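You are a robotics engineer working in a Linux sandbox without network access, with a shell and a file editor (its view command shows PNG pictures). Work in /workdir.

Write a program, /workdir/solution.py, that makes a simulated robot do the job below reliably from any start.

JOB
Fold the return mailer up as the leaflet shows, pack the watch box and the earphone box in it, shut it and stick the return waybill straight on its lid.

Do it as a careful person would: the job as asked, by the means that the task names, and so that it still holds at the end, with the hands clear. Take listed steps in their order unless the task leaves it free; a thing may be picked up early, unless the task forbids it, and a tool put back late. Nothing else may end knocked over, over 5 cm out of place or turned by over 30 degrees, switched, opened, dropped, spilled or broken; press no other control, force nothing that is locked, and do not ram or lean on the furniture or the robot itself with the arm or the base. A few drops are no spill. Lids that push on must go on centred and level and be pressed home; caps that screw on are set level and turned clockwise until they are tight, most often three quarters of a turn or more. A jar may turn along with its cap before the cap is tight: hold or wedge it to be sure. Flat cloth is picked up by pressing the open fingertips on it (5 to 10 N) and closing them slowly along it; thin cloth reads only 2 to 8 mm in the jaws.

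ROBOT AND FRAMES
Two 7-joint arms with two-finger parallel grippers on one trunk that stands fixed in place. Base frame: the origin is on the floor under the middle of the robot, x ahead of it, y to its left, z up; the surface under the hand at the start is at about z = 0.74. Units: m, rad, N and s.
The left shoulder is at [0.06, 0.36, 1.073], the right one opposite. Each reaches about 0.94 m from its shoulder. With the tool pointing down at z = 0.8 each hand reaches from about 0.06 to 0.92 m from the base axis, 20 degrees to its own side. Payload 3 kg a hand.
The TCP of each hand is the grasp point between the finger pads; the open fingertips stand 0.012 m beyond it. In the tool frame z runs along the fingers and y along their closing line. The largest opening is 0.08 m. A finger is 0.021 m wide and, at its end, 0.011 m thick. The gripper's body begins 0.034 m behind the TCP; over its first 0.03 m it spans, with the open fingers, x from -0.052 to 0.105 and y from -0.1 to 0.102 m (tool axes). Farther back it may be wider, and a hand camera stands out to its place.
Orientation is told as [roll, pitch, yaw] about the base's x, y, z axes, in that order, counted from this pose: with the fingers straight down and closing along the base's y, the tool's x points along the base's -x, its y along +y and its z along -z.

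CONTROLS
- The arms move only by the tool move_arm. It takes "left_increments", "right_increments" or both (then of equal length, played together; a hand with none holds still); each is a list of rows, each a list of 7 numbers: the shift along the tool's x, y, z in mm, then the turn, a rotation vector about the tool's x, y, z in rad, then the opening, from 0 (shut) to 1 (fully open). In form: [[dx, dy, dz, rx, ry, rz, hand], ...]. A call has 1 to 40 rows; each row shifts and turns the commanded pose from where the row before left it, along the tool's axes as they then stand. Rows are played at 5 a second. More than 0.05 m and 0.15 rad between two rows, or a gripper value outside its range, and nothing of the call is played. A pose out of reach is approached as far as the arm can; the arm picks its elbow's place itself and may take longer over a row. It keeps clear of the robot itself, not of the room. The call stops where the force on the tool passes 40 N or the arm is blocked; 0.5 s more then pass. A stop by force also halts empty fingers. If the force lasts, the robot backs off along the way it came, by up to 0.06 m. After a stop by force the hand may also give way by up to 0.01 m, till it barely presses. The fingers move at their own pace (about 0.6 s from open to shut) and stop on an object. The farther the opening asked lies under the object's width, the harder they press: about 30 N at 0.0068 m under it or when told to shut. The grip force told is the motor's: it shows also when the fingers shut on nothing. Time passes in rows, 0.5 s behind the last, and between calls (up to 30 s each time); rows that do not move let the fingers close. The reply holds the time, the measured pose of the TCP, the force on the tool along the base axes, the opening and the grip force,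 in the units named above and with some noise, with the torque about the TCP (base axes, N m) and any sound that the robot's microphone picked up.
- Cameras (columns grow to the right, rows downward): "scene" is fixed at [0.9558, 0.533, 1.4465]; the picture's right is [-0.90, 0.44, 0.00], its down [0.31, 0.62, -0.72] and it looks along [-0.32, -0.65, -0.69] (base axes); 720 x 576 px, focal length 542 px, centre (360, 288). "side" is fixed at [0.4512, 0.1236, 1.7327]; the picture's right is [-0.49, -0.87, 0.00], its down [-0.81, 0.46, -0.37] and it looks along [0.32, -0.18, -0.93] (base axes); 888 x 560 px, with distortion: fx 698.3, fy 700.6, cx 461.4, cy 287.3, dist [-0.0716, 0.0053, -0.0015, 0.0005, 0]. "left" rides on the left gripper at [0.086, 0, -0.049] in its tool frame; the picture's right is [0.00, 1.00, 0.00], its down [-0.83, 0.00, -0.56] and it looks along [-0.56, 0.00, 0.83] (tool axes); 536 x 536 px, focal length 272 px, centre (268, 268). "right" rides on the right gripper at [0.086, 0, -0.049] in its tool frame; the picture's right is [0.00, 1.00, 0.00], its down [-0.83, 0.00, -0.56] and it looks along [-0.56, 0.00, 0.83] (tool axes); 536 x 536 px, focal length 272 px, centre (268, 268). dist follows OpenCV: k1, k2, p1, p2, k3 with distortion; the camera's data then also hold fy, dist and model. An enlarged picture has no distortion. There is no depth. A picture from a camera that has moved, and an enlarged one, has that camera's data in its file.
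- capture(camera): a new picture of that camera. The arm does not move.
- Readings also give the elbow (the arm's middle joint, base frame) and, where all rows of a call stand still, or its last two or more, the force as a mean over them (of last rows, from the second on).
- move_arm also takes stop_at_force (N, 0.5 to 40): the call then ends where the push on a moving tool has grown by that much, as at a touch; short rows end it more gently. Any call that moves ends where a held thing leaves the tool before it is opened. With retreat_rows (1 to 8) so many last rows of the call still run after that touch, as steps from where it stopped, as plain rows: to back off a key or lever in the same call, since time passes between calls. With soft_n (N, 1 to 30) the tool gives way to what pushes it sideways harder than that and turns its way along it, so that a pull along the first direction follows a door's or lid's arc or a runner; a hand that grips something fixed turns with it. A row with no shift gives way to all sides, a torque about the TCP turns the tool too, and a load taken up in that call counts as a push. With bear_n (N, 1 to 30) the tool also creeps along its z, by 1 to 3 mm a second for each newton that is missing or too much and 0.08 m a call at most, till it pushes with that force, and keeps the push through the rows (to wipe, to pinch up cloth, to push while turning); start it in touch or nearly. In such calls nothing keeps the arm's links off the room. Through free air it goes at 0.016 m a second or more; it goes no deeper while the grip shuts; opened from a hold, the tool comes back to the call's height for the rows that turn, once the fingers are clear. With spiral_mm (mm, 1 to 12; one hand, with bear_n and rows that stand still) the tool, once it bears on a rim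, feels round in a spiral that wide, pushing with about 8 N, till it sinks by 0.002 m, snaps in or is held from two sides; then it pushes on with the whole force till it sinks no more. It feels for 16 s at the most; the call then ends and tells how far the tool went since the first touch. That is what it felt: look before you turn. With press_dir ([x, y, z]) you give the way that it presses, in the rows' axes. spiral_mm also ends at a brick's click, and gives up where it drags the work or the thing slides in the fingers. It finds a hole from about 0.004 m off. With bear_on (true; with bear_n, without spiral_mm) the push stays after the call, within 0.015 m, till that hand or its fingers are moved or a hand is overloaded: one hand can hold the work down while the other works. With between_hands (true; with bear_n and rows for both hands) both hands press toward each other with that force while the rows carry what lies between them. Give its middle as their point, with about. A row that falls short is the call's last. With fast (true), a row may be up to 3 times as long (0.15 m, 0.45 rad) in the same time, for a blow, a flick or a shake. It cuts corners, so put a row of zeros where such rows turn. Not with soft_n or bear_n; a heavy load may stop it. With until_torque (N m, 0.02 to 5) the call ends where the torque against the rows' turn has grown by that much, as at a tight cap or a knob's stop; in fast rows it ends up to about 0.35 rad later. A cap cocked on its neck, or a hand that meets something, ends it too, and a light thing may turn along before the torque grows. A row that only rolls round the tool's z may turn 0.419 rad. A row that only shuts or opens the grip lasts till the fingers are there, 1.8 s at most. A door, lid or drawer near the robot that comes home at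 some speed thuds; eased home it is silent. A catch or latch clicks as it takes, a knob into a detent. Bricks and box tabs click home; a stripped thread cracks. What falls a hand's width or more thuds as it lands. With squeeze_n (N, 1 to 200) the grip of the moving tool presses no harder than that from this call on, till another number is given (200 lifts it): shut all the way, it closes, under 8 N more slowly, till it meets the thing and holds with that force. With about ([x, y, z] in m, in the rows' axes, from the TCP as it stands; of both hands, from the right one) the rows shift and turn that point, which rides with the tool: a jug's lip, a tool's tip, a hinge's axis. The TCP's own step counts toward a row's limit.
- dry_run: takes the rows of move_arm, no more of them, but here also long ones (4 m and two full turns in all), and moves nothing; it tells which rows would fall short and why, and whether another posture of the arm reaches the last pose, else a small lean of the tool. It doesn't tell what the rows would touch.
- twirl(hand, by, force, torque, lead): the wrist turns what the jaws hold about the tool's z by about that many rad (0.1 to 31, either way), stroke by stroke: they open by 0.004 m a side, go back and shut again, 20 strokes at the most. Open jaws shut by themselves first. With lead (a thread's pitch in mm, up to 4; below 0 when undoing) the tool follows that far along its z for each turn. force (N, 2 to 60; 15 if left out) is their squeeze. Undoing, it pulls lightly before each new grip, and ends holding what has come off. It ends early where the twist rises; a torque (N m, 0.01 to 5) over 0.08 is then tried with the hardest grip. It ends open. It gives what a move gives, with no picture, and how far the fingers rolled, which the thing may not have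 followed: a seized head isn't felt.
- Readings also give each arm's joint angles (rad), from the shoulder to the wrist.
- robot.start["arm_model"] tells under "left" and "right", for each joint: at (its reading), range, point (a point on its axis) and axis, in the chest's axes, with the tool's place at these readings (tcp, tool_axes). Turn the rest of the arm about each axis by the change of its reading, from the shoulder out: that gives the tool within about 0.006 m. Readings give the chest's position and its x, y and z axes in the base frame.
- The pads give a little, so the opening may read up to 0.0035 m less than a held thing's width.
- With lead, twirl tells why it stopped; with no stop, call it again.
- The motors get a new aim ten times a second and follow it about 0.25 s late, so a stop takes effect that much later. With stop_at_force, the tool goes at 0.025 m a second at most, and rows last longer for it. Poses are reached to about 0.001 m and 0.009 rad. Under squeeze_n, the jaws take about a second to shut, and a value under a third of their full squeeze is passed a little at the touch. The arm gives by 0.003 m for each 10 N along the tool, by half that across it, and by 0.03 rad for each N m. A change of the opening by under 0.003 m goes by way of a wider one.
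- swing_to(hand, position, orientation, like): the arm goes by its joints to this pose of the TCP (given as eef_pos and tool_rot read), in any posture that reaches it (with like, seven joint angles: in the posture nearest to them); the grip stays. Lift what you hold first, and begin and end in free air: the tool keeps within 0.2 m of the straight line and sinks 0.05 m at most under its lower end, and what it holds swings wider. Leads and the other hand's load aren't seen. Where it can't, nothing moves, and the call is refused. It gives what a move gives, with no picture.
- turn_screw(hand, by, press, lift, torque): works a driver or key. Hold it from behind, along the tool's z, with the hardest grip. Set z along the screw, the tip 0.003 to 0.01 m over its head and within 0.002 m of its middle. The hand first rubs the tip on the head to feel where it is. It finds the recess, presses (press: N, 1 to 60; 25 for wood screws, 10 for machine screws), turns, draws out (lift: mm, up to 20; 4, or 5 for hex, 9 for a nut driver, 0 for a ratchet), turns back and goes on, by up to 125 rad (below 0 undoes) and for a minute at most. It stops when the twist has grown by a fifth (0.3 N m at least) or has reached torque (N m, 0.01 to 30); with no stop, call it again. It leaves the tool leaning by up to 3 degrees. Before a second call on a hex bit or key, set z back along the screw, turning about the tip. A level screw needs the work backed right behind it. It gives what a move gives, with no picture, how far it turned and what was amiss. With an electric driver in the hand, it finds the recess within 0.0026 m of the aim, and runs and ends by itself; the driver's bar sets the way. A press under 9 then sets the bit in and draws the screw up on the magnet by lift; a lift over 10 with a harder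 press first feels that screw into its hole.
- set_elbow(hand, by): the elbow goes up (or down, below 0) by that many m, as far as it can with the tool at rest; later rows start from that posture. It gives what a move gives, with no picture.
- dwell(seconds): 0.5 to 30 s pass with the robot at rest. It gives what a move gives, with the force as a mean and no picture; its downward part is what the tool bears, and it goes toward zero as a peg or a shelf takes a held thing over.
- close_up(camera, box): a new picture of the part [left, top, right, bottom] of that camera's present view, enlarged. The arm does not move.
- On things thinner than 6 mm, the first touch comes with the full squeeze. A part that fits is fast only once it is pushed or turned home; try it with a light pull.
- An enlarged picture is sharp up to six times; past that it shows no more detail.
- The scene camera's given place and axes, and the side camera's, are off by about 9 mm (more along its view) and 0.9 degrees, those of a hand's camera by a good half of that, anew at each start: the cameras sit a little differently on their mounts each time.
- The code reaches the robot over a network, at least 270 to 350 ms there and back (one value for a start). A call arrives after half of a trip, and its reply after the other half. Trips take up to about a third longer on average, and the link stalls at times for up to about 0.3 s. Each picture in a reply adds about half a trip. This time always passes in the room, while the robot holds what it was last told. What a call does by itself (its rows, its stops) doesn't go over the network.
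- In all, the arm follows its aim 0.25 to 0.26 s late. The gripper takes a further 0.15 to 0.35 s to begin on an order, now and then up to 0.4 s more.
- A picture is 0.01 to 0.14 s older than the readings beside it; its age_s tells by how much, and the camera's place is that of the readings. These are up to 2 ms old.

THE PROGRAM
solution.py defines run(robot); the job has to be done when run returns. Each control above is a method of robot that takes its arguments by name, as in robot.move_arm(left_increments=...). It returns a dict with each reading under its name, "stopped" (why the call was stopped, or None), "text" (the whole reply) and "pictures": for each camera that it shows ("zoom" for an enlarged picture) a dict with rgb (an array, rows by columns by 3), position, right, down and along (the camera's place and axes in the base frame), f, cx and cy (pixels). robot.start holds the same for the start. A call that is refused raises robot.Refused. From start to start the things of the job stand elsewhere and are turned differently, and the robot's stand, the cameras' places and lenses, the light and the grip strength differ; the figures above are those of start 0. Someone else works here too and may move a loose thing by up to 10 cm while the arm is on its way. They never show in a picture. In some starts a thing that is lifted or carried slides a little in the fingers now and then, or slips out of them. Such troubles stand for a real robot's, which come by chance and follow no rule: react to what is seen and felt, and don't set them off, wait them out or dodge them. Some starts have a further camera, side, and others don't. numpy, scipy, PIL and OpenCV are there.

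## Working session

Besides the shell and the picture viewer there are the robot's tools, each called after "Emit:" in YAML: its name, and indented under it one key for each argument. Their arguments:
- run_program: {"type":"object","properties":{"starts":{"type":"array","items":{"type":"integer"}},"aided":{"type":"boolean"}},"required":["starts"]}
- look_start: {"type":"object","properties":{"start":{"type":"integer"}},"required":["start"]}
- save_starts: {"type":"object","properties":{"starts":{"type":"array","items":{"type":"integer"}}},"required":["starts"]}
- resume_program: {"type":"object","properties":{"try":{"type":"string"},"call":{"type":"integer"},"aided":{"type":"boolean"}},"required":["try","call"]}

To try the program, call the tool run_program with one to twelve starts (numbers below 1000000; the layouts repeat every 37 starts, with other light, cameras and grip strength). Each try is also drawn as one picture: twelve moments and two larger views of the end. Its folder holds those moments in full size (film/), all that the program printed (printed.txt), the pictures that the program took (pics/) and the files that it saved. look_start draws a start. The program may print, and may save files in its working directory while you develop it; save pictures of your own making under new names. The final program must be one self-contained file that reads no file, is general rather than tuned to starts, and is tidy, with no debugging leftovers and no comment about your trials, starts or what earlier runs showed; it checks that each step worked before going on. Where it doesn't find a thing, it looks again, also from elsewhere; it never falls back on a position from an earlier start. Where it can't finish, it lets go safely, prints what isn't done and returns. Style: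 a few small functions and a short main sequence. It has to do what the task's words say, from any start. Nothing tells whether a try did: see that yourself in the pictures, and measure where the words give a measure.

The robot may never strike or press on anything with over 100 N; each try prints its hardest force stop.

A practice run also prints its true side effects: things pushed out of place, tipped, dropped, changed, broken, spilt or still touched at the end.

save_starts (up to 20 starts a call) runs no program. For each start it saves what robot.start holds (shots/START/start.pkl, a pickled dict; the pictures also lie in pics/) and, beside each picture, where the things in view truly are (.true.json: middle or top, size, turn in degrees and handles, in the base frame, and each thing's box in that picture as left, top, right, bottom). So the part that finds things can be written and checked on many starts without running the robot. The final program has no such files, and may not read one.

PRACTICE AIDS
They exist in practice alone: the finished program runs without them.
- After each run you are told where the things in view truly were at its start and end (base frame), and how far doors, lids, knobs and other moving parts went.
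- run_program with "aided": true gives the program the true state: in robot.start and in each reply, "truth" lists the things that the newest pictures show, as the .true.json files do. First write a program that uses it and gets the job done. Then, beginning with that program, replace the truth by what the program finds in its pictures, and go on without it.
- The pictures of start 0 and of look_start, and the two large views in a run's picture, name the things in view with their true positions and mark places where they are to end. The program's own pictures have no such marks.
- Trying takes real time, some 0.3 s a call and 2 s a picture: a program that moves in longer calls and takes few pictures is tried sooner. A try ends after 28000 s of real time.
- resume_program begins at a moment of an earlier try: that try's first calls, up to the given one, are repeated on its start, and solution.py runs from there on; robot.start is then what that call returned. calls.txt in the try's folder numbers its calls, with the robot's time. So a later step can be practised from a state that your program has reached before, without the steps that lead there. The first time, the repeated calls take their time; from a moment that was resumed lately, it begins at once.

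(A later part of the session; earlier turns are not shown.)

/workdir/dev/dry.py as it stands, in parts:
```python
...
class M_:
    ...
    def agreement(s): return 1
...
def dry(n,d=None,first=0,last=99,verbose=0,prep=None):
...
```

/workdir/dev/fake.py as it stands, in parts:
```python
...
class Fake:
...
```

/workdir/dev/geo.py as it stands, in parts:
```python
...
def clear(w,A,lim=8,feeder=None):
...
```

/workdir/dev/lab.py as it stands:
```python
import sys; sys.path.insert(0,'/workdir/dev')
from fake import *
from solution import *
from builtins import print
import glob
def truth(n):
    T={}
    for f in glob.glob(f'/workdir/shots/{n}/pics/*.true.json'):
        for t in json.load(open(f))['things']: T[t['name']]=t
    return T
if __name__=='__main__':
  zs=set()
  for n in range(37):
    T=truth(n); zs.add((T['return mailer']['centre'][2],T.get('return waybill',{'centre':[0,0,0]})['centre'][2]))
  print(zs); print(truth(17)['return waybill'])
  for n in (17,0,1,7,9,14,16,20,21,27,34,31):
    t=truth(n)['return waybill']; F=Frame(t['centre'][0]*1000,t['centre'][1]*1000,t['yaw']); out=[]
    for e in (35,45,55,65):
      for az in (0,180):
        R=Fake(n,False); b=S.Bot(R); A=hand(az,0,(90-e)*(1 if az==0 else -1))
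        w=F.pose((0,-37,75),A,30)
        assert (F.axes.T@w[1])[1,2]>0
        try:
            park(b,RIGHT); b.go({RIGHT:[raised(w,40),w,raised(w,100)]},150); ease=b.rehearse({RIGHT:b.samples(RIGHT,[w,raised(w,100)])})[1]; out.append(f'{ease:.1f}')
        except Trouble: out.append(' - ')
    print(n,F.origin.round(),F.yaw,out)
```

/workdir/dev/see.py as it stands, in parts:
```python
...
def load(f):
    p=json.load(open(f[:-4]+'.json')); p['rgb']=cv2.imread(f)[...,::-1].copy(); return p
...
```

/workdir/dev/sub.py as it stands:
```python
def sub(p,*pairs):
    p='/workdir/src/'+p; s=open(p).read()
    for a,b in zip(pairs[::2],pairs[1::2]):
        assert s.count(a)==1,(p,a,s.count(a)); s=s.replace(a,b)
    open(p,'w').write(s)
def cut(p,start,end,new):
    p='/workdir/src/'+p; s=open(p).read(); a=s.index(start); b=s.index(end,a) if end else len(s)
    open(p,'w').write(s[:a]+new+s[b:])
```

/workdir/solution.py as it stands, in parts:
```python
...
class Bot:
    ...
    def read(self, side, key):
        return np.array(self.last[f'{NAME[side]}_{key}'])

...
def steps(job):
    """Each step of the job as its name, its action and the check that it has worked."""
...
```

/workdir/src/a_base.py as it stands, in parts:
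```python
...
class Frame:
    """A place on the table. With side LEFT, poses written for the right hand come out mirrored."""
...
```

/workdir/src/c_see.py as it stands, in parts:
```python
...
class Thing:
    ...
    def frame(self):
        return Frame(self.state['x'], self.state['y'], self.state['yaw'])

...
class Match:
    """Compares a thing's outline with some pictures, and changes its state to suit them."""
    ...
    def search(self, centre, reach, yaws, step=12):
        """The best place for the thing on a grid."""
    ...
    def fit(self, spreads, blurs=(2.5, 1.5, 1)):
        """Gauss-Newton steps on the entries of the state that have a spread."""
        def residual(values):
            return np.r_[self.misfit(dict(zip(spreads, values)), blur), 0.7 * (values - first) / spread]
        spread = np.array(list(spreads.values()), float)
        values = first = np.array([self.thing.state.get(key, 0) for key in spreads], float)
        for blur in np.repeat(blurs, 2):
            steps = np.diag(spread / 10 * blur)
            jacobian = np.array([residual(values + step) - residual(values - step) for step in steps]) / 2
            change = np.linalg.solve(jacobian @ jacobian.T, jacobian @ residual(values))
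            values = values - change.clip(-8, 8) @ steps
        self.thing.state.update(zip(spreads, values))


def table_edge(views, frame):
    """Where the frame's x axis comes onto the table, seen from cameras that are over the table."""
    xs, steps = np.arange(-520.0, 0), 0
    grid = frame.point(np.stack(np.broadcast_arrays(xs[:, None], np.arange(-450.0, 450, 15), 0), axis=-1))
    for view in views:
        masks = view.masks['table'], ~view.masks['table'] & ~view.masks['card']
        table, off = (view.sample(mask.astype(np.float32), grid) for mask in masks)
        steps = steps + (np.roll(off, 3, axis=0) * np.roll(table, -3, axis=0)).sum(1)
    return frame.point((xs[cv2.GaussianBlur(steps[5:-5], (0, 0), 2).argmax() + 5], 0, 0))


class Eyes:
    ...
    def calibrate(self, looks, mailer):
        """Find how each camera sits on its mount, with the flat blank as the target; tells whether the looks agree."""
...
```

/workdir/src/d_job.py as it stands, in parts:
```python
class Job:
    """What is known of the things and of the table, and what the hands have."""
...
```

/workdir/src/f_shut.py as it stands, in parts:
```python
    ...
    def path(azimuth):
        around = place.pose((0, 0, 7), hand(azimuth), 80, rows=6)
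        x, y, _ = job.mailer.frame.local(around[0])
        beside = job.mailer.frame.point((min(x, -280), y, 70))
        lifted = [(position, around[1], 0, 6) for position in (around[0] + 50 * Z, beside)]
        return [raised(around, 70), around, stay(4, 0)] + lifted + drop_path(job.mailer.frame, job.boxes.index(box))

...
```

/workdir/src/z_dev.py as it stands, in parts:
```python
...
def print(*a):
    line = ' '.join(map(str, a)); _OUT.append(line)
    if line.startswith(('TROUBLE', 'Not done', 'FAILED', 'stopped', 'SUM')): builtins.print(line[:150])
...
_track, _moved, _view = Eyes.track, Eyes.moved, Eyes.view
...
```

```bash
cd /workdir && cat > /tmp/eq.py <<'EOF'
import sys,pickle; sys.path.insert(0,'/workdir/dev')
import os; os.chdir('/workdir')
import fake
from fake import *
out={}
# vision on the start pictures
for n in (0,7):
    R=Fake(n,False); job=S.Job(R); e=job.eyes; m=job.mailer
    m.state=S.Match(e.views,m).search((560,0),(240,330),np.arange(-180,180,10),15)
    S._track(e,m); e.calibrate([e.views],m); S._track(e,m,{'front':0,'back':0})
    o=[*m.state.values(),*S.table_edge([v for v in e.views if v.camera in('left','right')],S.Frame(700,m.frame.y-100,0))]
    for t in job.boxes+[job.waybill]:
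        t.farthest=900; t.state.update(S.Match(e.views,t).search((640,m.frame.y),(320,560),np.arange(-180,0,15))); S._track(e,t); o+=list(t.state.values())+[S.Match(e.views,t).agreement()]
    out['v',n]=np.array(o,float)
import dry
tr=[]; mv=Fake.move_arm
def move_arm(s,**k): tr.extend(np.vstack(list(k.values()))); return mv(s,**k)
Fake.move_arm=move_arm
for n in (int(sys.argv[2]),):
    tr.clear(); print(dry.dry(n)); out['m',n]=np.array(tr)
pickle.dump(out,open(sys.argv[1],'wb'))
EOF
export OMP_NUM_THREADS=1 OPENBLAS_NUM_THREADS=1
mv src src_new && cp -r bak/src_072pre src && ./mk && (python3 /tmp/eq.py /tmp/old34.pkl 34 & python3 /tmp/eq.py /tmp/old9.pkl 9; wait); rm -r src && mv src_new src && ./mk && (python3 /tmp/eq.py /tmp/new34.pkl 34 & python3 /tmp/eq.py /tmp/new9.pkl 9; wait)
python3 - <<'EOF'
import pickle,numpy as np
for n in (34,9):
    a,b=(pickle.load(open(f'/tmp/{k}{n}.pkl','rb')) for k in('old','new'))
    for k in a: print(k,a[k].shape,b[k].shape,abs(a[k]-b[k]).max() if a[k].shape==b[k].shape else 'DIFF')
EOF
```

```text
9 E435 1016s [0.17, 30.34]   (525,-110) s-<35++15><35++15> (525,-110) (535,-60)[92, 70, -15] (535,-60)[86, 153, -15] (545,0) (505,-140) drag[-61.  25.] (505,-130)
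     raising the back wall: watch box -13 finger [490. 142. 753.   8.]
34 E285 1161s [0.11, 33.13]   (375,-30) s-<80+-100><35++48> (375,-30) (445,-30) (495,0)[35, 52, -12] (495,0)[42, 106, -12] (525,90) (470,-60) drag[-41.  10.] (470,-80)
9 E435 1016s [0.17, 30.34]   (525,-110) s-<35++15><35++15> (525,-110) (535,-60)[92, 70, -15] (535,-60)[86, 153, -15] (545,0) (505,-140) drag[-61.  25.] (505,-130)
     raising the back wall: watch box -13 finger [490. 142. 753.   8.]
34 E285 1161s [0.11, 33.13]   (375,-30) s-<80+-100><35++48> (375,-30) (445,-30) (495,0)[35, 52, -12] (495,0)[42, 106, -12] (525,90) (470,-60) drag[-41.  10.] (470,-80)
('v', 0) (21,) (21,) 0.0
('v', 7) (21,) (21,) 0.0
('m', 34) (3464, 7) (3464, 7) 0.0
('v', 0) (21,) (21,) 0.0
('v', 7) (21,) (21,) 0.0
('m', 9) (3442, 7) (3442, 7) 0.0
```

```bash
cd /workdir && ./mk final=1 && cat > dev/lint.py <<'EOF'
import ast,re,collections
s=open('/workdir/solution.py').read(); t=ast.parse(s)
words=collections.Counter(re.findall(r'\w+',s))
for n in ast.walk(t):
    if isinstance(n,(ast.FunctionDef,ast.ClassDef)) and words[n.name]<2 and n.name!='run': print('unused def',n.name)
    if isinstance(n,(ast.Import,ast.ImportFrom)):
        for a in n.names:
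            if words[a.asname or a.name]<2: print('unused import',a.name)
    if isinstance(n,ast.FunctionDef):
        st={x.id for x in ast.walk(n) if isinstance(x,ast.Name) and isinstance(x.ctx,ast.Store)}|{a.arg for a in n.args.args}
        ld={x.id for x in ast.walk(n) if isinstance(x,ast.Name) and isinstance(x.ctx,ast.Load)}
        if st-ld-{'_','self'}: print(n.name,'unused',st-ld-{'_','self'})
        top={x.name for x in t.body if isinstance(x,(ast.FunctionDef,ast.ClassDef))}
        if st&top: print(n.name,'shadows',st&top)
print(len(s.split('\n')),'lines, longest',max(map(len,s.split('\n'))))
EOF
python3 dev/lint.py; tail -52 solution.py; rm -rf bak/src_072; cp -r src bak/src_072; cp solution.py bak/final_072.py
```

```text
table_edge shadows {'steps'}
fit shadows {'steps'}
1515 lines, longest 120
    """A check that the pictures show some folds near the angles at which they should rest."""
    def check(job):
        find(job, job.mailer, folds)
        return all(job.mailer.state[fold] > share * angle for fold, angle in folds.items() if angle)
    return check


def steps(job):
    """Each step of the job as its name, its action and the check that it has worked."""
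    yield 'finding the things', survey, None
    yield 'raising the front wall', raise_front_wall, folded({'front': 46})
    yield 'creasing the back wall', raise_back_wall, folded({'back': 32})
    yield 'raising the back wall', overbend_back_wall, folded({'back': 80, 'lid': 0})
    for side, name in NAME.items():
        ears = {('front ear', side): 80, ('back ear', side): 80}
        yield f'folding the {name} ears', partial(fold_ears, side=side), folded(ears)
        yield f'raising the {name} wall', partial(raise_side_wall, side=side), folded({('outer', side): 42}, 0.6)
        yield f'locking the {name} wall', partial(roll_side_wall, side=side), partial(locked, side=side)
    for box in job.boxes:
        yield f'packing the {box.name}', partial(pack, box=box), partial(packed, box=box)
    yield 'folding the tuck flap', fold_tuck, folded({'tuck': 47})
    for side in (RIGHT, LEFT):
        yield f'folding the {NAME[side]} wing', partial(fold_wing, side=side), folded({('wing', side): 100})
    yield 'shutting the lid', shut_lid, folded({'lid': 90, 'tuck': 88}, 0.9)
    yield 'laying the waybill on the lid', stick_waybill, None
    yield 'pressing the waybill on', press_waybill, stuck


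def attempt(job, name, action, check):
    """Do a step till its check says that it has worked, four times at the most."""
    for _ in range(4):
        try:
            action(job)
            if not check or check(job):
                return True
            print(f'{name}: it has not worked')
        except Trouble as trouble:
            print(f'{name}: {trouble}')
            back_off(job)
    return False


def run(robot):
    job = Job(robot)
    todo = list(steps(job))
    while todo and attempt(job, *todo[0]):
        todo.pop(0)
    back_off(job)
    with suppress(Trouble):
        park(job)
    if todo:
        print('Not done:', ', '.join(name for name, _, _ in todo))
```

```bash
cd /workdir && python3 - <<'EOF'
import sys; sys.path.insert(0,'/workdir/dev')
from sub import *
sub('c_see.py',"            steps = np.diag(spread / 10 * blur)","            nudges = np.diag(spread / 10 * blur)",
"residual(values + step) - residual(values - step) for step in steps]","residual(values + nudge) - residual(values - nudge) for nudge in nudges]",
"change.clip(-8, 8) @ steps","change.clip(-8, 8) @ nudges",
"xs, steps = np.arange","xs, votes = np.arange","steps = steps + (np.roll","votes = votes + (np.roll","GaussianBlur(steps[5:-5]","GaussianBlur(votes[5:-5]")
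EOF
./mk && python3 /tmp/eq.py /tmp/new9.pkl 9 >/dev/null && python3 - <<'EOF'
import pickle,numpy as np
a,b=(pickle.load(open(f'/tmp/{k}9.pkl','rb')) for k in('old','new'))
for k in a: print(k,abs(a[k]-b[k]).max())
EOF
./mk final=1; python3 dev/lint.py; rm -rf bak/src_072; cp -r src bak/src_072; cp solution.py bak/final_072.py
```

```text
('v', 0) 0.0
('v', 7) 1.1368683772161603e-13
('m', 9) 0.0
1515 lines, longest 120
```

Emit:
run_program:
  starts: [121,124,129,130,133,136,138,140,144,125,128,134]
  aided: false

```text
start 121: the program ran to its end; ended at 1191 s after 469 calls; force stops 0; side effects: none; picture: runs/072_start121/film.png
truly, at the start (base frame, m): return mailer middle [0.539, -0.048, 0.741], turned -109.0 degrees; watch box middle [0.529, 0.264, 0.749], turned 16.0 degrees; return mailer inside top [0.543, -0.05, 0.743], turned -109.0 degrees; earphone box middle [0.706, 0.189, 0.749], turned -89.0 degrees; return waybill middle [0.458, -0.39, 0.815], turned -70.0 degrees; return mailer right outer wall middle [0.496, -0.176, 0.741], turned to 0.0 degrees (shut 90.0, open 0.0); return mailer right wall top middle [0.485, -0.209, 0.741], turned to 0.0 degrees (shut 90.0, open 0.0); return mailer right inner wall middle [0.474, -0.242, 0.741], turned to 0.0 degrees (shut 90.0, open 0.0); return mailer right back ear middle [0.585, -0.198, 0.741], turned to 0.0 degrees (shut 90.0, open 0.0); return mailer right front ear middle [0.411, -0.14, 0.741], turned to -0.0 degrees (shut 90.0, open 0.0); label feeder middle [0.488, -0.379, 0.777], turned -70.0 degrees; return mailer back wall middle [0.627, -0.078, 0.741], turned to -0.0 degrees (shut 90.0, open 0.0); return mailer front wall middle [0.451, -0.019, 0.741], turned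 to 0.0 degrees (shut 90.0, open 0.0); return mailer right lid wing middle [0.678, -0.217, 0.741], turned to 0.0 degrees (shut 90.0, open 0.0); return mailer left inner wall middle [0.604, 0.145, 0.741], turned to 0.0 degrees (shut 90.0, open 0.0); return mailer left wall top middle [0.593, 0.113, 0.741], turned to 0.0 degrees (shut 90.0, open 0.0)
truly, at the end (base frame, m): return mailer middle [0.5, -0.079, 0.741], turned -90.0 degrees; return waybill middle [0.503, -0.082, 0.804], turned -91.0 degrees; label feeder middle [0.488, -0.379, 0.777], turned -70.0 degrees; lock lead middle [0.519, -0.534, 0.743]; return mailer left wall top middle [0.501, 0.021, 0.805], turned to 79.5 degrees (shut 90.0, open 0.0); barrel plug middle [0.634, -0.51, 0.746], turned -90.0 degrees; return mailer right wall top middle [0.499, -0.179, 0.805], turned to 80.8 degrees (shut 90.0, open 0.0); return mailer left outer wall middle [0.501, 0.024, 0.773], turned to 89.7 degrees (shut 90.0, open 0.0); barrel plug middle [0.634, -0.557, 0.746], turned -90.0 degrees; return mailer right outer wall middle [0.499, -0.183, 0.773], turned to 89.6 degrees (shut 90.0, open 0.0); return mailer left inner wall middle [0.501, 0.017, 0.775], turned to 99.7 degrees (shut 90.0, open 0.0); return mailer right inner wall middle [0.499, -0.176, 0.775], turned to 98.4 degrees (shut 90.0, open 0.0); barrel plug middle [0.634, -0.606, 0.746], turned -90.0 degrees; lock lead middle [0.519, -0.63, 0.743]; barrel plug middle [0.634, -0.653, 0.746], turned -90.0 degrees; return mailer lid middle [0.501, -0.079, 0.802], turned to 91.2 degrees (shut 90.0, open 0.0)
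truly, parts that move: return mailer right outer wall turns from 90 (shut) to 0 (open) degrees: 0 at the start, 0 to 90.2 on the way, 89.6 at the end; return mailer right wall top turns from 90 (shut) to 0 (open) degrees: 0 at the start, 0 to 93 on the way, 80.8 at the end; return mailer right inner wall turns from 90 (shut) to 0 (open) degrees: 0 at the start, 0 to 105.7 on the way, 98.4 at the end; return mailer right back ear turns from 90 (shut) to 0 (open) degrees: 0 at the start, -17.1 to 156.2 on the way, 89.6 at the end; return mailer right front ear turns from 90 (shut) to 0 (open) degrees: -0 at the start, -0.7 to 89.8 on the way, 89.5 at the end; return mailer back wall turns from 90 (shut) to 0 (open) degrees: -0 at the start, -0 to 143.6 on the way, 91 at the end; return mailer front wall turns from 90 (shut) to 0 (open) degrees: 0 at the start, 0 to 88.8 on the way, 88.6 at the end; return mailer right lid wing turns from 90 (shut) to 0 (open) degrees: 0 at the start, -1.4 to 172 on the way, 90.9 at the end

start 124: the program ran to its end; ended at 1303 s after 503 calls; force stops 3, the hardest at 43 N; side effects: none; picture: runs/072_start124/film.png
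truly, at the start (base frame, m): return mailer middle [0.466, -0.021, 0.741], turned -108.0 degrees; watch box middle [0.486, 0.256, 0.749], turned -174.0 degrees; return mailer inside top [0.47, -0.022, 0.743], turned -108.0 degrees; earphone box middle [0.708, 0.173, 0.749], turned -6.0 degrees; return waybill middle [0.444, -0.402, 0.815], turned -58.0 degrees; return mailer right back ear middle [0.514, -0.171, 0.741], turned to 0.0 degrees (shut 90.0, open 0.0); return mailer right lid wing middle [0.607, -0.188, 0.741], turned to 0.0 degrees (shut 90.0, open 0.0); return mailer right outer wall middle [0.425, -0.15, 0.741], turned to 0.0 degrees (shut 90.0, open 0.0); return mailer right wall top middle [0.414, -0.183, 0.741], turned to 0.0 degrees (shut 90.0, open 0.0); return mailer back wall middle [0.555, -0.05, 0.741], turned to -0.0 degrees (shut 90.0, open 0.0); return mailer right inner wall middle [0.403, -0.215, 0.741], turned to 0.0 degrees (shut 90.0, open 0.0); return mailer lid middle [0.642, -0.078, 0.741], turned to -0.0 degrees (shut 90.0, open 0.0); label feeder middle [0.471, -0.385, 0.777], turned -58.0 degrees; return mailer tuck flap middle [0.725, -0.105, 0.741], turned to -0.0 degrees (shut 90.0, open 0.0); return mailer left inner wall middle [0.529, 0.173, 0.741], turned to 0.0 degrees (shut 90.0, open 0.0); return mailer right front ear middle [0.34, -0.114, 0.741], turned to -0.0 degrees (shut 90.0, open 0.0)
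truly, at the end (base frame, m): return waybill middle [0.509, -0.089, 0.804], turned -91.0 degrees; label feeder middle [0.471, -0.385, 0.777], turned -58.0 degrees; barrel plug middle [0.584, -0.51, 0.746], turned -90.0 degrees; return mailer left wall top middle [0.501, 0.012, 0.805], turned to 81.4 degrees (shut 90.0, open 0.0); return mailer right wall top middle [0.503, -0.189, 0.805], turned to 82.9 degrees (shut 90.0, open 0.0); barrel plug middle [0.584, -0.557, 0.746], turned -90.0 degrees; lock lead middle [0.469, -0.534, 0.743]; return mailer left outer wall middle [0.501, 0.015, 0.773], turned to 89.6 degrees (shut 90.0, open 0.0); return mailer right outer wall middle [0.503, -0.192, 0.773], turned to 89.6 degrees (shut 90.0, open 0.0); return mailer left inner wall middle [0.501, 0.008, 0.775], turned to 97.9 degrees (shut 90.0, open 0.0); return mailer right inner wall middle [0.503, -0.185, 0.774], turned to 96.4 degrees (shut 90.0, open 0.0); barrel plug middle [0.584, -0.606, 0.746], turned -90.0 degrees; lock lead middle [0.469, -0.63, 0.743]; barrel plug middle [0.584, -0.653, 0.746], turned -90.0 degrees; return mailer lid middle [0.503, -0.089, 0.802], turned to 91.3 degrees (shut 90.0, open 0.0); return mailer back wall middle [0.563, -0.088, 0.773], turned to 90.9 degrees (shut 90.0, open 0.0)
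truly, parts that move: return mailer right back ear turns from 90 (shut) to 0 (open) degrees: 0 at the start, -23.8 to 157.4 on the way, 89.6 at the end; return mailer right lid wing turns from 90 (shut) to 0 (open) degrees: 0 at the start, -1.5 to 172 on the way, 92 at the end; return mailer right outer wall turns from 90 (shut) to 0 (open) degrees: 0 at the start, 0 to 90.3 on the way, 89.6 at the end; return mailer right wall top turns from 90 (shut) to 0 (open) degrees: 0 at the start, 0 to 97 on the way, 82.9 at the end; return mailer back wall turns from 90 (shut) to 0 (open) degrees: -0 at the start, -0 to 146.2 on the way, 90.9 at the end; return mailer right inner wall turns from 90 (shut) to 0 (open) degrees: 0 at the start, 0 to 110.7 on the way, 96.4 at the end; return mailer lid turns from 90 (shut) to 0 (open) degrees: -0 at the start, -2.7 to 91.3 on the way, 91.3 at the end; return mailer tuck flap turns from 90 (shut) to 0 (open) degrees: -0 at the start, -0 to 114.1 on the way, 88.2 at the end
raising the back wall: stopped in row 6 (left hand): the force on the tool passed its limit at 40 N (the readings are from after the stop); the commanded pose is now the measured one

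start 129: the program ran to its end; ended at 1185 s after 460 calls; force stops 0; side effects: none; picture: runs/072_start129/film.png
truly, at the start (base frame, m): return mailer middle [0.496, -0.078, 0.741], turned -78.0 degrees; watch box middle [0.576, 0.244, 0.749], turned -14.0 degrees; return mailer inside top [0.5, -0.077, 0.743], turned -78.0 degrees; earphone box middle [0.766, 0.207, 0.749], turned -161.0 degrees; return waybill middle [0.681, -0.351, 0.815], turned -96.0 degrees; label feeder middle [0.712, -0.354, 0.777], turned -96.0 degrees; return mailer right back ear middle [0.613, -0.183, 0.741], turned to 0.0 degrees (shut 90.0, open 0.0); return mailer right inner wall middle [0.539, -0.278, 0.741], turned to 0.0 degrees (shut 90.0, open 0.0); return mailer right wall top middle [0.532, -0.244, 0.741], turned to 0.0 degrees (shut 90.0, open 0.0); return mailer right outer wall middle [0.525, -0.21, 0.741], turned to 0.0 degrees (shut 90.0, open 0.0); return mailer right lid wing middle [0.702, -0.152, 0.741], turned to 0.0 degrees (shut 90.0, open 0.0); return mailer left lid wing middle [0.653, 0.074, 0.741], turned to 0.0 degrees (shut 90.0, open 0.0); return mailer left inner wall middle [0.453, 0.121, 0.741], turned to 0.0 degrees (shut 90.0, open 0.0); return mailer left back ear middle [0.559, 0.066, 0.741], turned to 0.0 degrees (shut 90.0, open 0.0); return mailer left wall top middle [0.46, 0.088, 0.741], turned to 0.0 degrees (shut 90.0, open 0.0); return mailer right front ear middle [0.433, -0.222, 0.741], turned to -0.0 degrees (shut 90.0, open 0.0)
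truly, at the end (base frame, m): return mailer middle [0.499, -0.057, 0.741], turned -91.0 degrees; return waybill middle [0.504, -0.055, 0.804], turned -91.0 degrees; label feeder middle [0.712, -0.354, 0.777], turned -96.0 degrees; return mailer left wall top middle [0.5, 0.043, 0.805], turned to 81.2 degrees (shut 90.0, open 0.0); return mailer right wall top middle [0.498, -0.157, 0.805], turned to 83.1 degrees (shut 90.0, open 0.0); barrel plug middle [0.634, -0.51, 0.746], turned -90.0 degrees; lock lead middle [0.519, -0.534, 0.743]; return mailer left outer wall middle [0.5, 0.047, 0.773], turned to 89.6 degrees (shut 90.0, open 0.0); return mailer right outer wall middle [0.498, -0.16, 0.773], turned to 89.6 degrees (shut 90.0, open 0.0); return mailer left inner wall middle [0.5, 0.04, 0.775], turned to 98.0 degrees (shut 90.0, open 0.0); return mailer right inner wall middle [0.498, -0.153, 0.774], turned to 96.2 degrees (shut 90.0, open 0.0); return mailer right lid wing middle [0.498, -0.148, 0.779], turned to 92.2 degrees (shut 90.0, open 0.0); barrel plug middle [0.634, -0.557, 0.746], turned -90.0 degrees; barrel plug middle [0.634, -0.606, 0.746], turned -90.0 degrees; lock lead middle [0.519, -0.63, 0.743]; return mailer lid middle [0.499, -0.057, 0.802], turned to 91.0 degrees (shut 90.0, open 0.0)
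truly, parts that move: return mailer right back ear turns from 90 (shut) to 0 (open) degrees: 0 at the start, -19.9 to 157.1 on the way, 89.6 at the end; return mailer right inner wall turns from 90 (shut) to 0 (open) degrees: 0 at the start, 0 to 109.5 on the way, 96.2 at the end; return mailer right wall top turns from 90 (shut) to 0 (open) degrees: 0 at the start, 0 to 97.3 on the way, 83.1 at the end; return mailer right outer wall turns from 90 (shut) to 0 (open) degrees: 0 at the start, 0 to 90.3 on the way, 89.6 at the end; return mailer right lid wing turns from 90 (shut) to 0 (open) degrees: 0 at the start, -1.4 to 172 on the way, 92.2 at the end; return mailer left lid wing turns from 90 (shut) to 0 (open) degrees: 0 at the start, -1 to 172 on the way, 101.1 at the end; return mailer left inner wall turns from 90 (shut) to 0 (open) degrees: 0 at the start, 0 to 110.4 on the way, 98 at the end; return mailer left back ear turns from 90 (shut) to 0 (open) degrees: 0 at the start, -19.9 to 150.5 on the way, 89.6 at the end

start 130: the program ran to its end; ended at 1257 s after 491 calls; force stops 1, the hardest at 40 N; side effects: none; picture: runs/072_start130/film.png
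truly, at the start (base frame, m): return mailer middle [0.583, -0.059, 0.741], turned -79.0 degrees; watch box middle [0.546, 0.245, 0.749], turned -171.0 degrees; return mailer inside top [0.587, -0.058, 0.743], turned -79.0 degrees; earphone box middle [0.714, 0.194, 0.749], turned 11.0 degrees; return waybill middle [0.627, -0.372, 0.815], turned -126.0 degrees; return mailer right front ear middle [0.516, -0.201, 0.741], turned to -0.0 degrees (shut 90.0, open 0.0); return mailer right outer wall middle [0.608, -0.192, 0.741], turned to 0.0 degrees (shut 90.0, open 0.0); return mailer right wall top middle [0.614, -0.226, 0.741], turned to 0.0 degrees (shut 90.0, open 0.0); return mailer right inner wall middle [0.621, -0.26, 0.741], turned to 0.0 degrees (shut 90.0, open 0.0); return mailer front wall middle [0.492, -0.076, 0.741], turned to 0.0 degrees (shut 90.0, open 0.0); return mailer right back ear middle [0.697, -0.167, 0.741], turned to 0.0 degrees (shut 90.0, open 0.0); return mailer left inner wall middle [0.545, 0.141, 0.741], turned to 0.0 degrees (shut 90.0, open 0.0); label feeder middle [0.653, -0.391, 0.777], turned -126.0 degrees; return mailer left wall top middle [0.551, 0.108, 0.741], turned to 0.0 degrees (shut 90.0, open 0.0); return mailer back wall middle [0.674, -0.042, 0.741], turned to -0.0 degrees (shut 90.0, open 0.0); return mailer left outer wall middle [0.558, 0.073, 0.741], turned to 0.0 degrees (shut 90.0, open 0.0)
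truly, at the end (base frame, m): return mailer middle [0.505, -0.076, 0.741], turned -90.0 degrees; return waybill middle [0.509, -0.075, 0.804], turned -91.0 degrees; label feeder middle [0.653, -0.391, 0.777], turned -126.0 degrees; return mailer left wall top middle [0.505, 0.024, 0.805], turned to 80.3 degrees (shut 90.0, open 0.0); lock lead middle [0.569, -0.534, 0.743]; return mailer right wall top middle [0.504, -0.176, 0.805], turned to 80.6 degrees (shut 90.0, open 0.0); barrel plug middle [0.684, -0.51, 0.746], turned -90.0 degrees; return mailer left outer wall middle [0.505, 0.028, 0.773], turned to 89.6 degrees (shut 90.0, open 0.0); return mailer right outer wall middle [0.504, -0.179, 0.773], turned to 89.6 degrees (shut 90.0, open 0.0); return mailer left inner wall middle [0.505, 0.02, 0.775], turned to 98.9 degrees (shut 90.0, open 0.0); return mailer right inner wall middle [0.504, -0.172, 0.775], turned to 98.6 degrees (shut 90.0, open 0.0); lock lead middle [0.569, -0.63, 0.743]; return mailer lid middle [0.505, -0.076, 0.802], turned to 91.1 degrees (shut 90.0, open 0.0); return mailer back wall middle [0.566, -0.076, 0.773], turned to 91.1 degrees (shut 90.0, open 0.0); return mailer tuck flap middle [0.446, -0.076, 0.772], turned to 88.5 degrees (shut 90.0, open 0.0); return mailer front wall middle [0.442, -0.076, 0.773], turned to 88.8 degrees (shut 90.0, open 0.0)
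truly, parts that move: return mailer right front ear turns from 90 (shut) to 0 (open) degrees: -0 at the start, -0.2 to 90.1 on the way, 89.5 at the end; return mailer right outer wall turns from 90 (shut) to 0 (open) degrees: 0 at the start, 0 to 90.4 on the way, 89.6 at the end; return mailer right wall top turns from 90 (shut) to 0 (open) degrees: 0 at the start, 0 to 92.3 on the way, 80.6 at the end; return mailer right inner wall turns from 90 (shut) to 0 (open) degrees: 0 at the start, 0 to 110.1 on the way, 98.6 at the end; return mailer front wall turns from 90 (shut) to 0 (open) degrees: 0 at the start, 0 to 88.8 on the way, 88.8 at the end; return mailer right back ear turns from 90 (shut) to 0 (open) degrees: 0 at the start, -21.3 to 157.4 on the way, 89.6 at the end; return mailer left inner wall turns from 90 (shut) to 0 (open) degrees: 0 at the start, 0 to 110.5 on the way, 98.9 at the end; return mailer left wall top turns from 90 (shut) to 0 (open) degrees: 0 at the start, -0.4 to 90.1 on the way, 80.3 at the end
packing the watch box: stopped in row 12 (left hand): the held thing left the tool; the commanded pose is now the measured one

start 133: the program ran to its end; ended at 1238 s after 507 calls; force stops 0; side effects: none; picture: runs/072_start133/film.png
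truly, at the start (base frame, m): return mailer middle [0.57, 0.057, 0.741], turned -88.0 degrees; watch box middle [0.58, 0.361, 0.749], turned -90.0 degrees; return mailer inside top [0.574, 0.057, 0.743], turned -88.0 degrees; earphone box middle [0.729, 0.338, 0.749], turned 105.0 degrees; return waybill middle [0.628, -0.32, 0.815], turned -75.0 degrees; return mailer left inner wall middle [0.564, 0.261, 0.741], turned to 0.0 degrees (shut 90.0, open 0.0); return mailer left front ear middle [0.475, 0.182, 0.741], turned to -0.0 degrees (shut 90.0, open 0.0); return mailer right front ear middle [0.483, -0.073, 0.741], turned to -0.0 degrees (shut 90.0, open 0.0); return mailer left wall top middle [0.565, 0.227, 0.741], turned to 0.0 degrees (shut 90.0, open 0.0); return mailer left outer wall middle [0.566, 0.192, 0.741], turned to 0.0 degrees (shut 90.0, open 0.0); return mailer right outer wall middle [0.574, -0.078, 0.741], turned to 0.0 degrees (shut 90.0, open 0.0); return mailer right wall top middle [0.576, -0.113, 0.741], turned to 0.0 degrees (shut 90.0, open 0.0); return mailer right inner wall middle [0.577, -0.147, 0.741], turned to 0.0 degrees (shut 90.0, open 0.0); return mailer front wall middle [0.478, 0.054, 0.741], turned to 0.0 degrees (shut 90.0, open 0.0); return mailer right back ear middle [0.666, -0.067, 0.741], turned to 0.0 degrees (shut 90.0, open 0.0); return mailer left back ear middle [0.658, 0.187, 0.741], turned to 0.0 degrees (shut 90.0, open 0.0)
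truly, at the end (base frame, m): return waybill middle [0.504, -0.032, 0.804], turned -89.0 degrees; label feeder middle [0.659, -0.312, 0.777], turned -75.0 degrees; lock lead middle [0.569, -0.434, 0.743]; return mailer right wall top middle [0.505, -0.128, 0.805], turned to 80.7 degrees (shut 90.0, open 0.0); return mailer left wall top middle [0.501, 0.072, 0.805], turned to 79.8 degrees (shut 90.0, open 0.0); barrel plug middle [0.684, -0.41, 0.746], turned -90.0 degrees; return mailer right outer wall middle [0.505, -0.132, 0.773], turned to 89.6 degrees (shut 90.0, open 0.0); return mailer left outer wall middle [0.501, 0.075, 0.773], turned to 89.6 degrees (shut 90.0, open 0.0); lock lead middle [0.569, -0.53, 0.743]; return mailer right inner wall middle [0.505, -0.125, 0.775], turned to 98.5 degrees (shut 90.0, open 0.0); return mailer right lid wing middle [0.505, -0.12, 0.779], turned to 90.4 degrees (shut 90.0, open 0.0); return mailer left inner wall middle [0.502, 0.068, 0.775], turned to 99.4 degrees (shut 90.0, open 0.0); return mailer lid middle [0.504, -0.028, 0.802], turned to 91.3 degrees (shut 90.0, open 0.0); lock lead middle [0.569, -0.626, 0.743]; return mailer back wall middle [0.564, -0.027, 0.773], turned to 90.9 degrees (shut 90.0, open 0.0); return mailer tuck flap middle [0.444, -0.029, 0.772], turned to 88.3 degrees (shut 90.0, open 0.0)
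truly, parts that move: return mailer left inner wall turns from 90 (shut) to 0 (open) degrees: 0 at the start, 0 to 111 on the way, 99.4 at the end; return mailer left front ear turns from 90 (shut) to 0 (open) degrees: -0 at the start, -1.3 to 90 on the way, 89.6 at the end; return mailer right front ear turns from 90 (shut) to 0 (open) degrees: -0 at the start, -0 to 90 on the way, 89.5 at the end; return mailer left wall top turns from 90 (shut) to 0 (open) degrees: 0 at the start, -0.3 to 80.7 on the way, 79.8 at the end; return mailer left outer wall turns from 90 (shut) to 0 (open) degrees: 0 at the start, -2 to 90.4 on the way, 89.6 at the end; return mailer right outer wall turns from 90 (shut) to 0 (open) degrees: 0 at the start, 0 to 90.4 on the way, 89.6 at the end; return mailer right wall top turns from 90 (shut) to 0 (open) degrees: 0 at the start, -0.1 to 94.9 on the way, 80.7 at the end; return mailer right inner wall turns from 90 (shut) to 0 (open) degrees: 0 at the start, 0 to 110 on the way, 98.5 at the end

start 136: the program ran to its end; ended at 1291 s after 523 calls; force stops 0; side effects: none; picture: runs/072_start136/film.png
truly, at the start (base frame, m): return mailer middle [0.468, -0.038, 0.741], turned -116.0 degrees; watch box middle [0.502, 0.283, 0.749], turned -7.0 degrees; return mailer inside top [0.472, -0.04, 0.743], turned -116.0 degrees; earphone box middle [0.681, 0.139, 0.749], turned -157.0 degrees; return waybill middle [0.624, -0.382, 0.815], turned -80.0 degrees; label feeder middle [0.656, -0.376, 0.777], turned -80.0 degrees; return mailer right lid wing middle [0.586, -0.223, 0.741], turned to 0.0 degrees (shut 90.0, open 0.0); return mailer right back ear middle [0.496, -0.193, 0.741], turned to 0.0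 degrees (shut 90.0, open 0.0); return mailer left inner wall middle [0.556, 0.146, 0.741], turned to 0.0 degrees (shut 90.0, open 0.0); return mailer left wall top middle [0.541, 0.115, 0.741], turned to 0.0 degrees (shut 90.0, open 0.0); return mailer right inner wall middle [0.38, -0.223, 0.741], turned to 0.0 degrees (shut 90.0, open 0.0); return mailer right wall top middle [0.395, -0.192, 0.741], turned to 0.0 degrees (shut 90.0, open 0.0); return mailer right outer wall middle [0.41, -0.16, 0.741], turned to 0.0 degrees (shut 90.0, open 0.0); return mailer lid middle [0.634, -0.118, 0.741], turned to -0.0 degrees (shut 90.0, open 0.0); return mailer left outer wall middle [0.526, 0.083, 0.741], turned to 0.0 degrees (shut 90.0, open 0.0); barrel plug middle [0.584, -0.51, 0.746], turned -90.0 degrees
truly, at the end (base frame, m): return mailer middle [0.496, -0.077, 0.741], turned -89.0 degrees; return waybill middle [0.499, -0.077, 0.804], turned -89.0 degrees; label feeder middle [0.656, -0.376, 0.777], turned -80.0 degrees; barrel plug middle [0.584, -0.51, 0.746], turned -90.0 degrees; return mailer left wall top middle [0.495, 0.023, 0.805], turned to 81.0 degrees (shut 90.0, open 0.0); return mailer right wall top middle [0.498, -0.177, 0.805], turned to 82.5 degrees (shut 90.0, open 0.0); lock lead middle [0.468, -0.534, 0.743]; barrel plug middle [0.584, -0.557, 0.746], turned -90.0 degrees; return mailer left outer wall middle [0.495, 0.026, 0.773], turned to 89.6 degrees (shut 90.0, open 0.0); return mailer right outer wall middle [0.498, -0.181, 0.773], turned to 89.6 degrees (shut 90.0, open 0.0); return mailer left inner wall middle [0.495, 0.019, 0.775], turned to 98.3 degrees (shut 90.0, open 0.0); return mailer right inner wall middle [0.498,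 -0.173, 0.774], turned to 96.8 degrees (shut 90.0, open 0.0); barrel plug middle [0.584, -0.606, 0.746], turned -90.0 degrees; lock lead middle [0.468, -0.63, 0.743]; barrel plug middle [0.584, -0.653, 0.746], turned -90.0 degrees; return mailer lid middle [0.497, -0.077, 0.802], turned to 91.0 degrees (shut 90.0, open 0.0)
truly, parts that move: return mailer right lid wing turns from 90 (shut) to 0 (open) degrees: 0 at the start, -1.4 to 172 on the way, 89.7 at the end; return mailer right back ear turns from 90 (shut) to 0 (open) degrees: 0 at the start, -20.8 to 153.9 on the way, 89.6 at the end; return mailer left inner wall turns from 90 (shut) to 0 (open) degrees: 0 at the start, 0 to 110.2 on the way, 98.3 at the end; return mailer left wall top turns from 90 (shut) to 0 (open) degrees: 0 at the start, -0.4 to 91 on the way, 81 at the end; return mailer right inner wall turns from 90 (shut) to 0 (open) degrees: 0 at the start, 0 to 102.3 on the way, 96.8 at the end; return mailer right wall top turns from 90 (shut) to 0 (open) degrees: 0 at the start, 0 to 94.5 on the way, 82.5 at the end; return mailer right outer wall turns from 90 (shut) to 0 (open) degrees: 0 at the start, 0 to 90.2 on the way, 89.6 at the end; return mailer lid turns from 90 (shut) to 0 (open) degrees: -0 at the start, -3.4 to 91 on the way, 91 at the end

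start 138: the program ran to its end; ended at 1151 s after 473 calls; force stops 4, the hardest at 41 N; side effects: return bill is still touched; picture: runs/072_start138/film.png
truly, at the start (base frame, m): return mailer middle [0.437, -0.061, 0.741], turned -91.0 degrees; watch box middle [0.523, 0.268, 0.749], turned 73.0 degrees; return mailer inside top [0.441, -0.061, 0.743], turned -91.0 degrees; earphone box middle [0.721, 0.178, 0.749], turned -1.0 degrees; return waybill middle [0.441, -0.419, 0.815], turned -56.0 degrees; return mailer right inner wall middle [0.434, -0.265, 0.741], turned to 0.0 degrees (shut 90.0, open 0.0); label feeder middle [0.467, -0.401, 0.777], turned -56.0 degrees; return mailer right wall top middle [0.434, -0.231, 0.741], turned to 0.0 degrees (shut 90.0, open 0.0); return mailer right back ear middle [0.526, -0.19, 0.741], turned to 0.0 degrees (shut 90.0, open 0.0); return mailer right outer wall middle [0.435, -0.196, 0.741], turned to 0.0 degrees (shut 90.0, open 0.0); return mailer right lid wing middle [0.62, -0.179, 0.741], turned to 0.0 degrees (shut 90.0, open 0.0); return mailer right front ear middle [0.343, -0.187, 0.741], turned to 0.0 degrees (shut 90.0, open 0.0); return mailer back wall middle [0.53, -0.063, 0.741], turned to -0.0 degrees (shut 90.0, open 0.0); return mailer lid middle [0.621, -0.064, 0.741], turned to -0.0 degrees (shut 90.0, open 0.0); return mailer front wall middle [0.344, -0.06, 0.741], turned to 0.0 degrees (shut 90.0, open 0.0); return mailer left lid wing middle [0.624, 0.051, 0.741], turned to 0.0 degrees (shut 90.0, open 0.0)
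truly, at the end (base frame, m): return waybill middle [0.563, -0.358, 1.001], turned 67.0 degrees; label feeder middle [0.467, -0.401, 0.777], turned -56.0 degrees; barrel plug middle [0.584, -0.51, 0.746], turned -90.0 degrees; return mailer left wall top middle [0.493, 0.019, 0.805], turned to 79.8 degrees (shut 90.0, open 0.0); return mailer right wall top middle [0.493, -0.182, 0.805], turned to 81.0 degrees (shut 90.0, open 0.0); lock lead middle [0.468, -0.534, 0.743]; barrel plug middle [0.584, -0.557, 0.746], turned -90.0 degrees; return mailer left back ear middle [0.531, 0.018, 0.775], turned to 89.9 degrees (shut 90.0, open 0.0); return mailer left outer wall middle [0.493, 0.022, 0.773], turned to 89.6 degrees (shut 90.0, open 0.0); return mailer left inner wall middle [0.493, 0.015, 0.775], turned to 99.4 degrees (shut 90.0, open 0.0); return mailer right back ear middle [0.53, -0.182, 0.775], turned to 89.9 degrees (shut 90.0, open 0.0); return mailer right outer wall middle [0.492, -0.185, 0.773], turned to 89.6 degrees (shut 90.0, open 0.0); return mailer right lid wing middle [0.501, -0.174, 0.778], turned to 89.4 degrees (shut 90.0, open 0.0); return mailer right inner wall middle [0.493, -0.178, 0.775], turned to 98.2 degrees (shut 90.0, open 0.0); barrel plug middle [0.584, -0.606, 0.746], turned -90.0 degrees; lock lead middle [0.468, -0.63, 0.743]
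truly, parts that move: return mailer right inner wall turns from 90 (shut) to 0 (open) degrees: 0 at the start, 0 to 109.6 on the way, 98.2 at the end; return mailer right wall top turns from 90 (shut) to 0 (open) degrees: 0 at the start, 0 to 93.6 on the way, 81 at the end; return mailer right back ear turns from 90 (shut) to 0 (open) degrees: 0 at the start, -17.1 to 158.4 on the way, 89.9 at the end; return mailer right outer wall turns from 90 (shut) to 0 (open) degrees: 0 at the start, 0 to 90.2 on the way, 89.6 at the end; return mailer right lid wing turns from 90 (shut) to 0 (open) degrees: 0 at the start, -1.4 to 172 on the way, 89.4 at the end; return mailer right front ear turns from 90 (shut) to 0 (open) degrees: 0 at the start, -0.4 to 89.7 on the way, 89.6 at the end; return mailer back wall turns from 90 (shut) to 0 (open) degrees: -0 at the start, -0 to 143.6 on the way, 83.6 at the end; return mailer lid turns from 90 (shut) to 0 (open) degrees: -0 at the start, -3 to 98.7 on the way, 98.5 at the end
pressing the waybill on: stopped in row 4 (right hand): the force on the tool passed its limit at 40 N (the readings are from after the stop); the commanded pose is now the measured one
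pressing the waybill on: stopped in row 4 (right hand): the force on the tool passed its limit at 40 N (the readings are from after the stop); the commanded pose is now the measured one
pressing the waybill on: stopped in row 5 (right hand): the force on the tool passed its limit at 40 N (the readings are from after the stop); the commanded pose is now the measured one
pressing the waybill on: stopped in row 10 (right hand): the force on the tool passed its limit at 41 N (the readings are from after the stop); the commanded pose is now the measured one
Not done: pressing the waybill on

start 140: the program ran to its end; ended at 1125 s after 437 calls; force stops 0; side effects: none; picture: runs/072_start140/film.png
truly, at the start (base frame, m): return mailer middle [0.532, -0.06, 0.741], turned -93.0 degrees; watch box middle [0.548, 0.223, 0.749], turned 19.0 degrees; return mailer inside top [0.536, -0.06, 0.743], turned -93.0 degrees; earphone box middle [0.749, 0.187, 0.749], turned 8.0 degrees; return waybill middle [0.644, -0.45, 0.815], turned -70.0 degrees; return mailer right back ear middle [0.617, -0.192, 0.741], turned to 0.0 degrees (shut 90.0, open 0.0); return mailer right inner wall middle [0.521, -0.264, 0.741], turned to 0.0 degrees (shut 90.0, open 0.0); return mailer right wall top middle [0.523, -0.23, 0.741], turned to 0.0 degrees (shut 90.0, open 0.0); return mailer right outer wall middle [0.525, -0.195, 0.741], turned to 0.0 degrees (shut 90.0, open 0.0); return mailer right lid wing middle [0.711, -0.185, 0.741], turned to 0.0 degrees (shut 90.0, open 0.0); label feeder middle [0.674, -0.439, 0.777], turned -70.0 degrees; return mailer right front ear middle [0.434, -0.183, 0.741], turned to -0.0 degrees (shut 90.0, open 0.0);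 return mailer back wall middle [0.625, -0.065, 0.741], turned to -0.0 degrees (shut 90.0, open 0.0); return mailer lid middle [0.716, -0.07, 0.741], turned to -0.0 degrees (shut 90.0, open 0.0); return mailer left inner wall middle [0.543, 0.144, 0.741], turned to 0.0 degrees (shut 90.0, open 0.0); return mailer left wall top middle [0.541, 0.109, 0.741], turned to 0.0 degrees (shut 90.0, open 0.0)
truly, at the end (base frame, m): return mailer middle [0.496, -0.077, 0.741], turned -91.0 degrees; return waybill middle [0.499, -0.08, 0.804], turned -92.0 degrees; label feeder middle [0.674, -0.439, 0.777], turned -70.0 degrees; return mailer left wall top middle [0.497, 0.023, 0.805], turned to 79.3 degrees (shut 90.0, open 0.0); return mailer right wall top middle [0.495, -0.177, 0.805], turned to 83.0 degrees (shut 90.0, open 0.0); return mailer left outer wall middle [0.497, 0.027, 0.773], turned to 89.6 degrees (shut 90.0, open 0.0); return mailer right outer wall middle [0.494, -0.18, 0.773], turned to 89.6 degrees (shut 90.0, open 0.0); return mailer left inner wall middle [0.497, 0.02, 0.775], turned to 99.9 degrees (shut 90.0, open 0.0); lock lead middle [0.569, -0.584, 0.743]; return mailer right lid wing middle [0.495, -0.168, 0.779], turned to 90.6 degrees (shut 90.0, open 0.0); return mailer right inner wall middle [0.495, -0.173, 0.774], turned to 96.3 degrees (shut 90.0, open 0.0); barrel plug middle [0.684, -0.56, 0.746], turned -90.0 degrees; barrel plug middle [0.684, -0.607, 0.746], turned -90.0 degrees; return mailer lid middle [0.496, -0.077, 0.802], turned to 91.4 degrees (shut 90.0, open 0.0); lock lead middle [0.569, -0.68, 0.743]; return mailer back wall middle [0.557, -0.078, 0.773], turned to 90.9 degrees (shut 90.0, open 0.0)
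truly, parts that move: return mailer right back ear turns from 90 (shut) to 0 (open) degrees: 0 at the start, -21.3 to 155.5 on the way, 89.6 at the end; return mailer right inner wall turns from 90 (shut) to 0 (open) degrees: 0 at the start, 0 to 109.7 on the way, 96.3 at the end; return mailer right wall top turns from 90 (shut) to 0 (open) degrees: 0 at the start, 0 to 93.5 on the way, 83 at the end; return mailer right outer wall turns from 90 (shut) to 0 (open) degrees: 0 at the start, 0 to 90.3 on the way, 89.6 at the end; return mailer right lid wing turns from 90 (shut) to 0 (open) degrees: 0 at the start, -1.4 to 172 on the way, 90.6 at the end; return mailer right front ear turns from 90 (shut) to 0 (open) degrees: -0 at the start, -0 to 89.9 on the way, 89.5 at the end; return mailer back wall turns from 90 (shut) to 0 (open) degrees: -0 at the start, -0 to 145.2 on the way, 90.9 at the end; return mailer lid turns from 90 (shut) to 0 (open) degrees: -0 at the start, -2.9 to 91.4 on the way, 91.4 at the end

start 144: the program ran to its end; ended at 1179 s after 474 calls; force stops 0; side effects: none; picture: runs/072_start144/film.png
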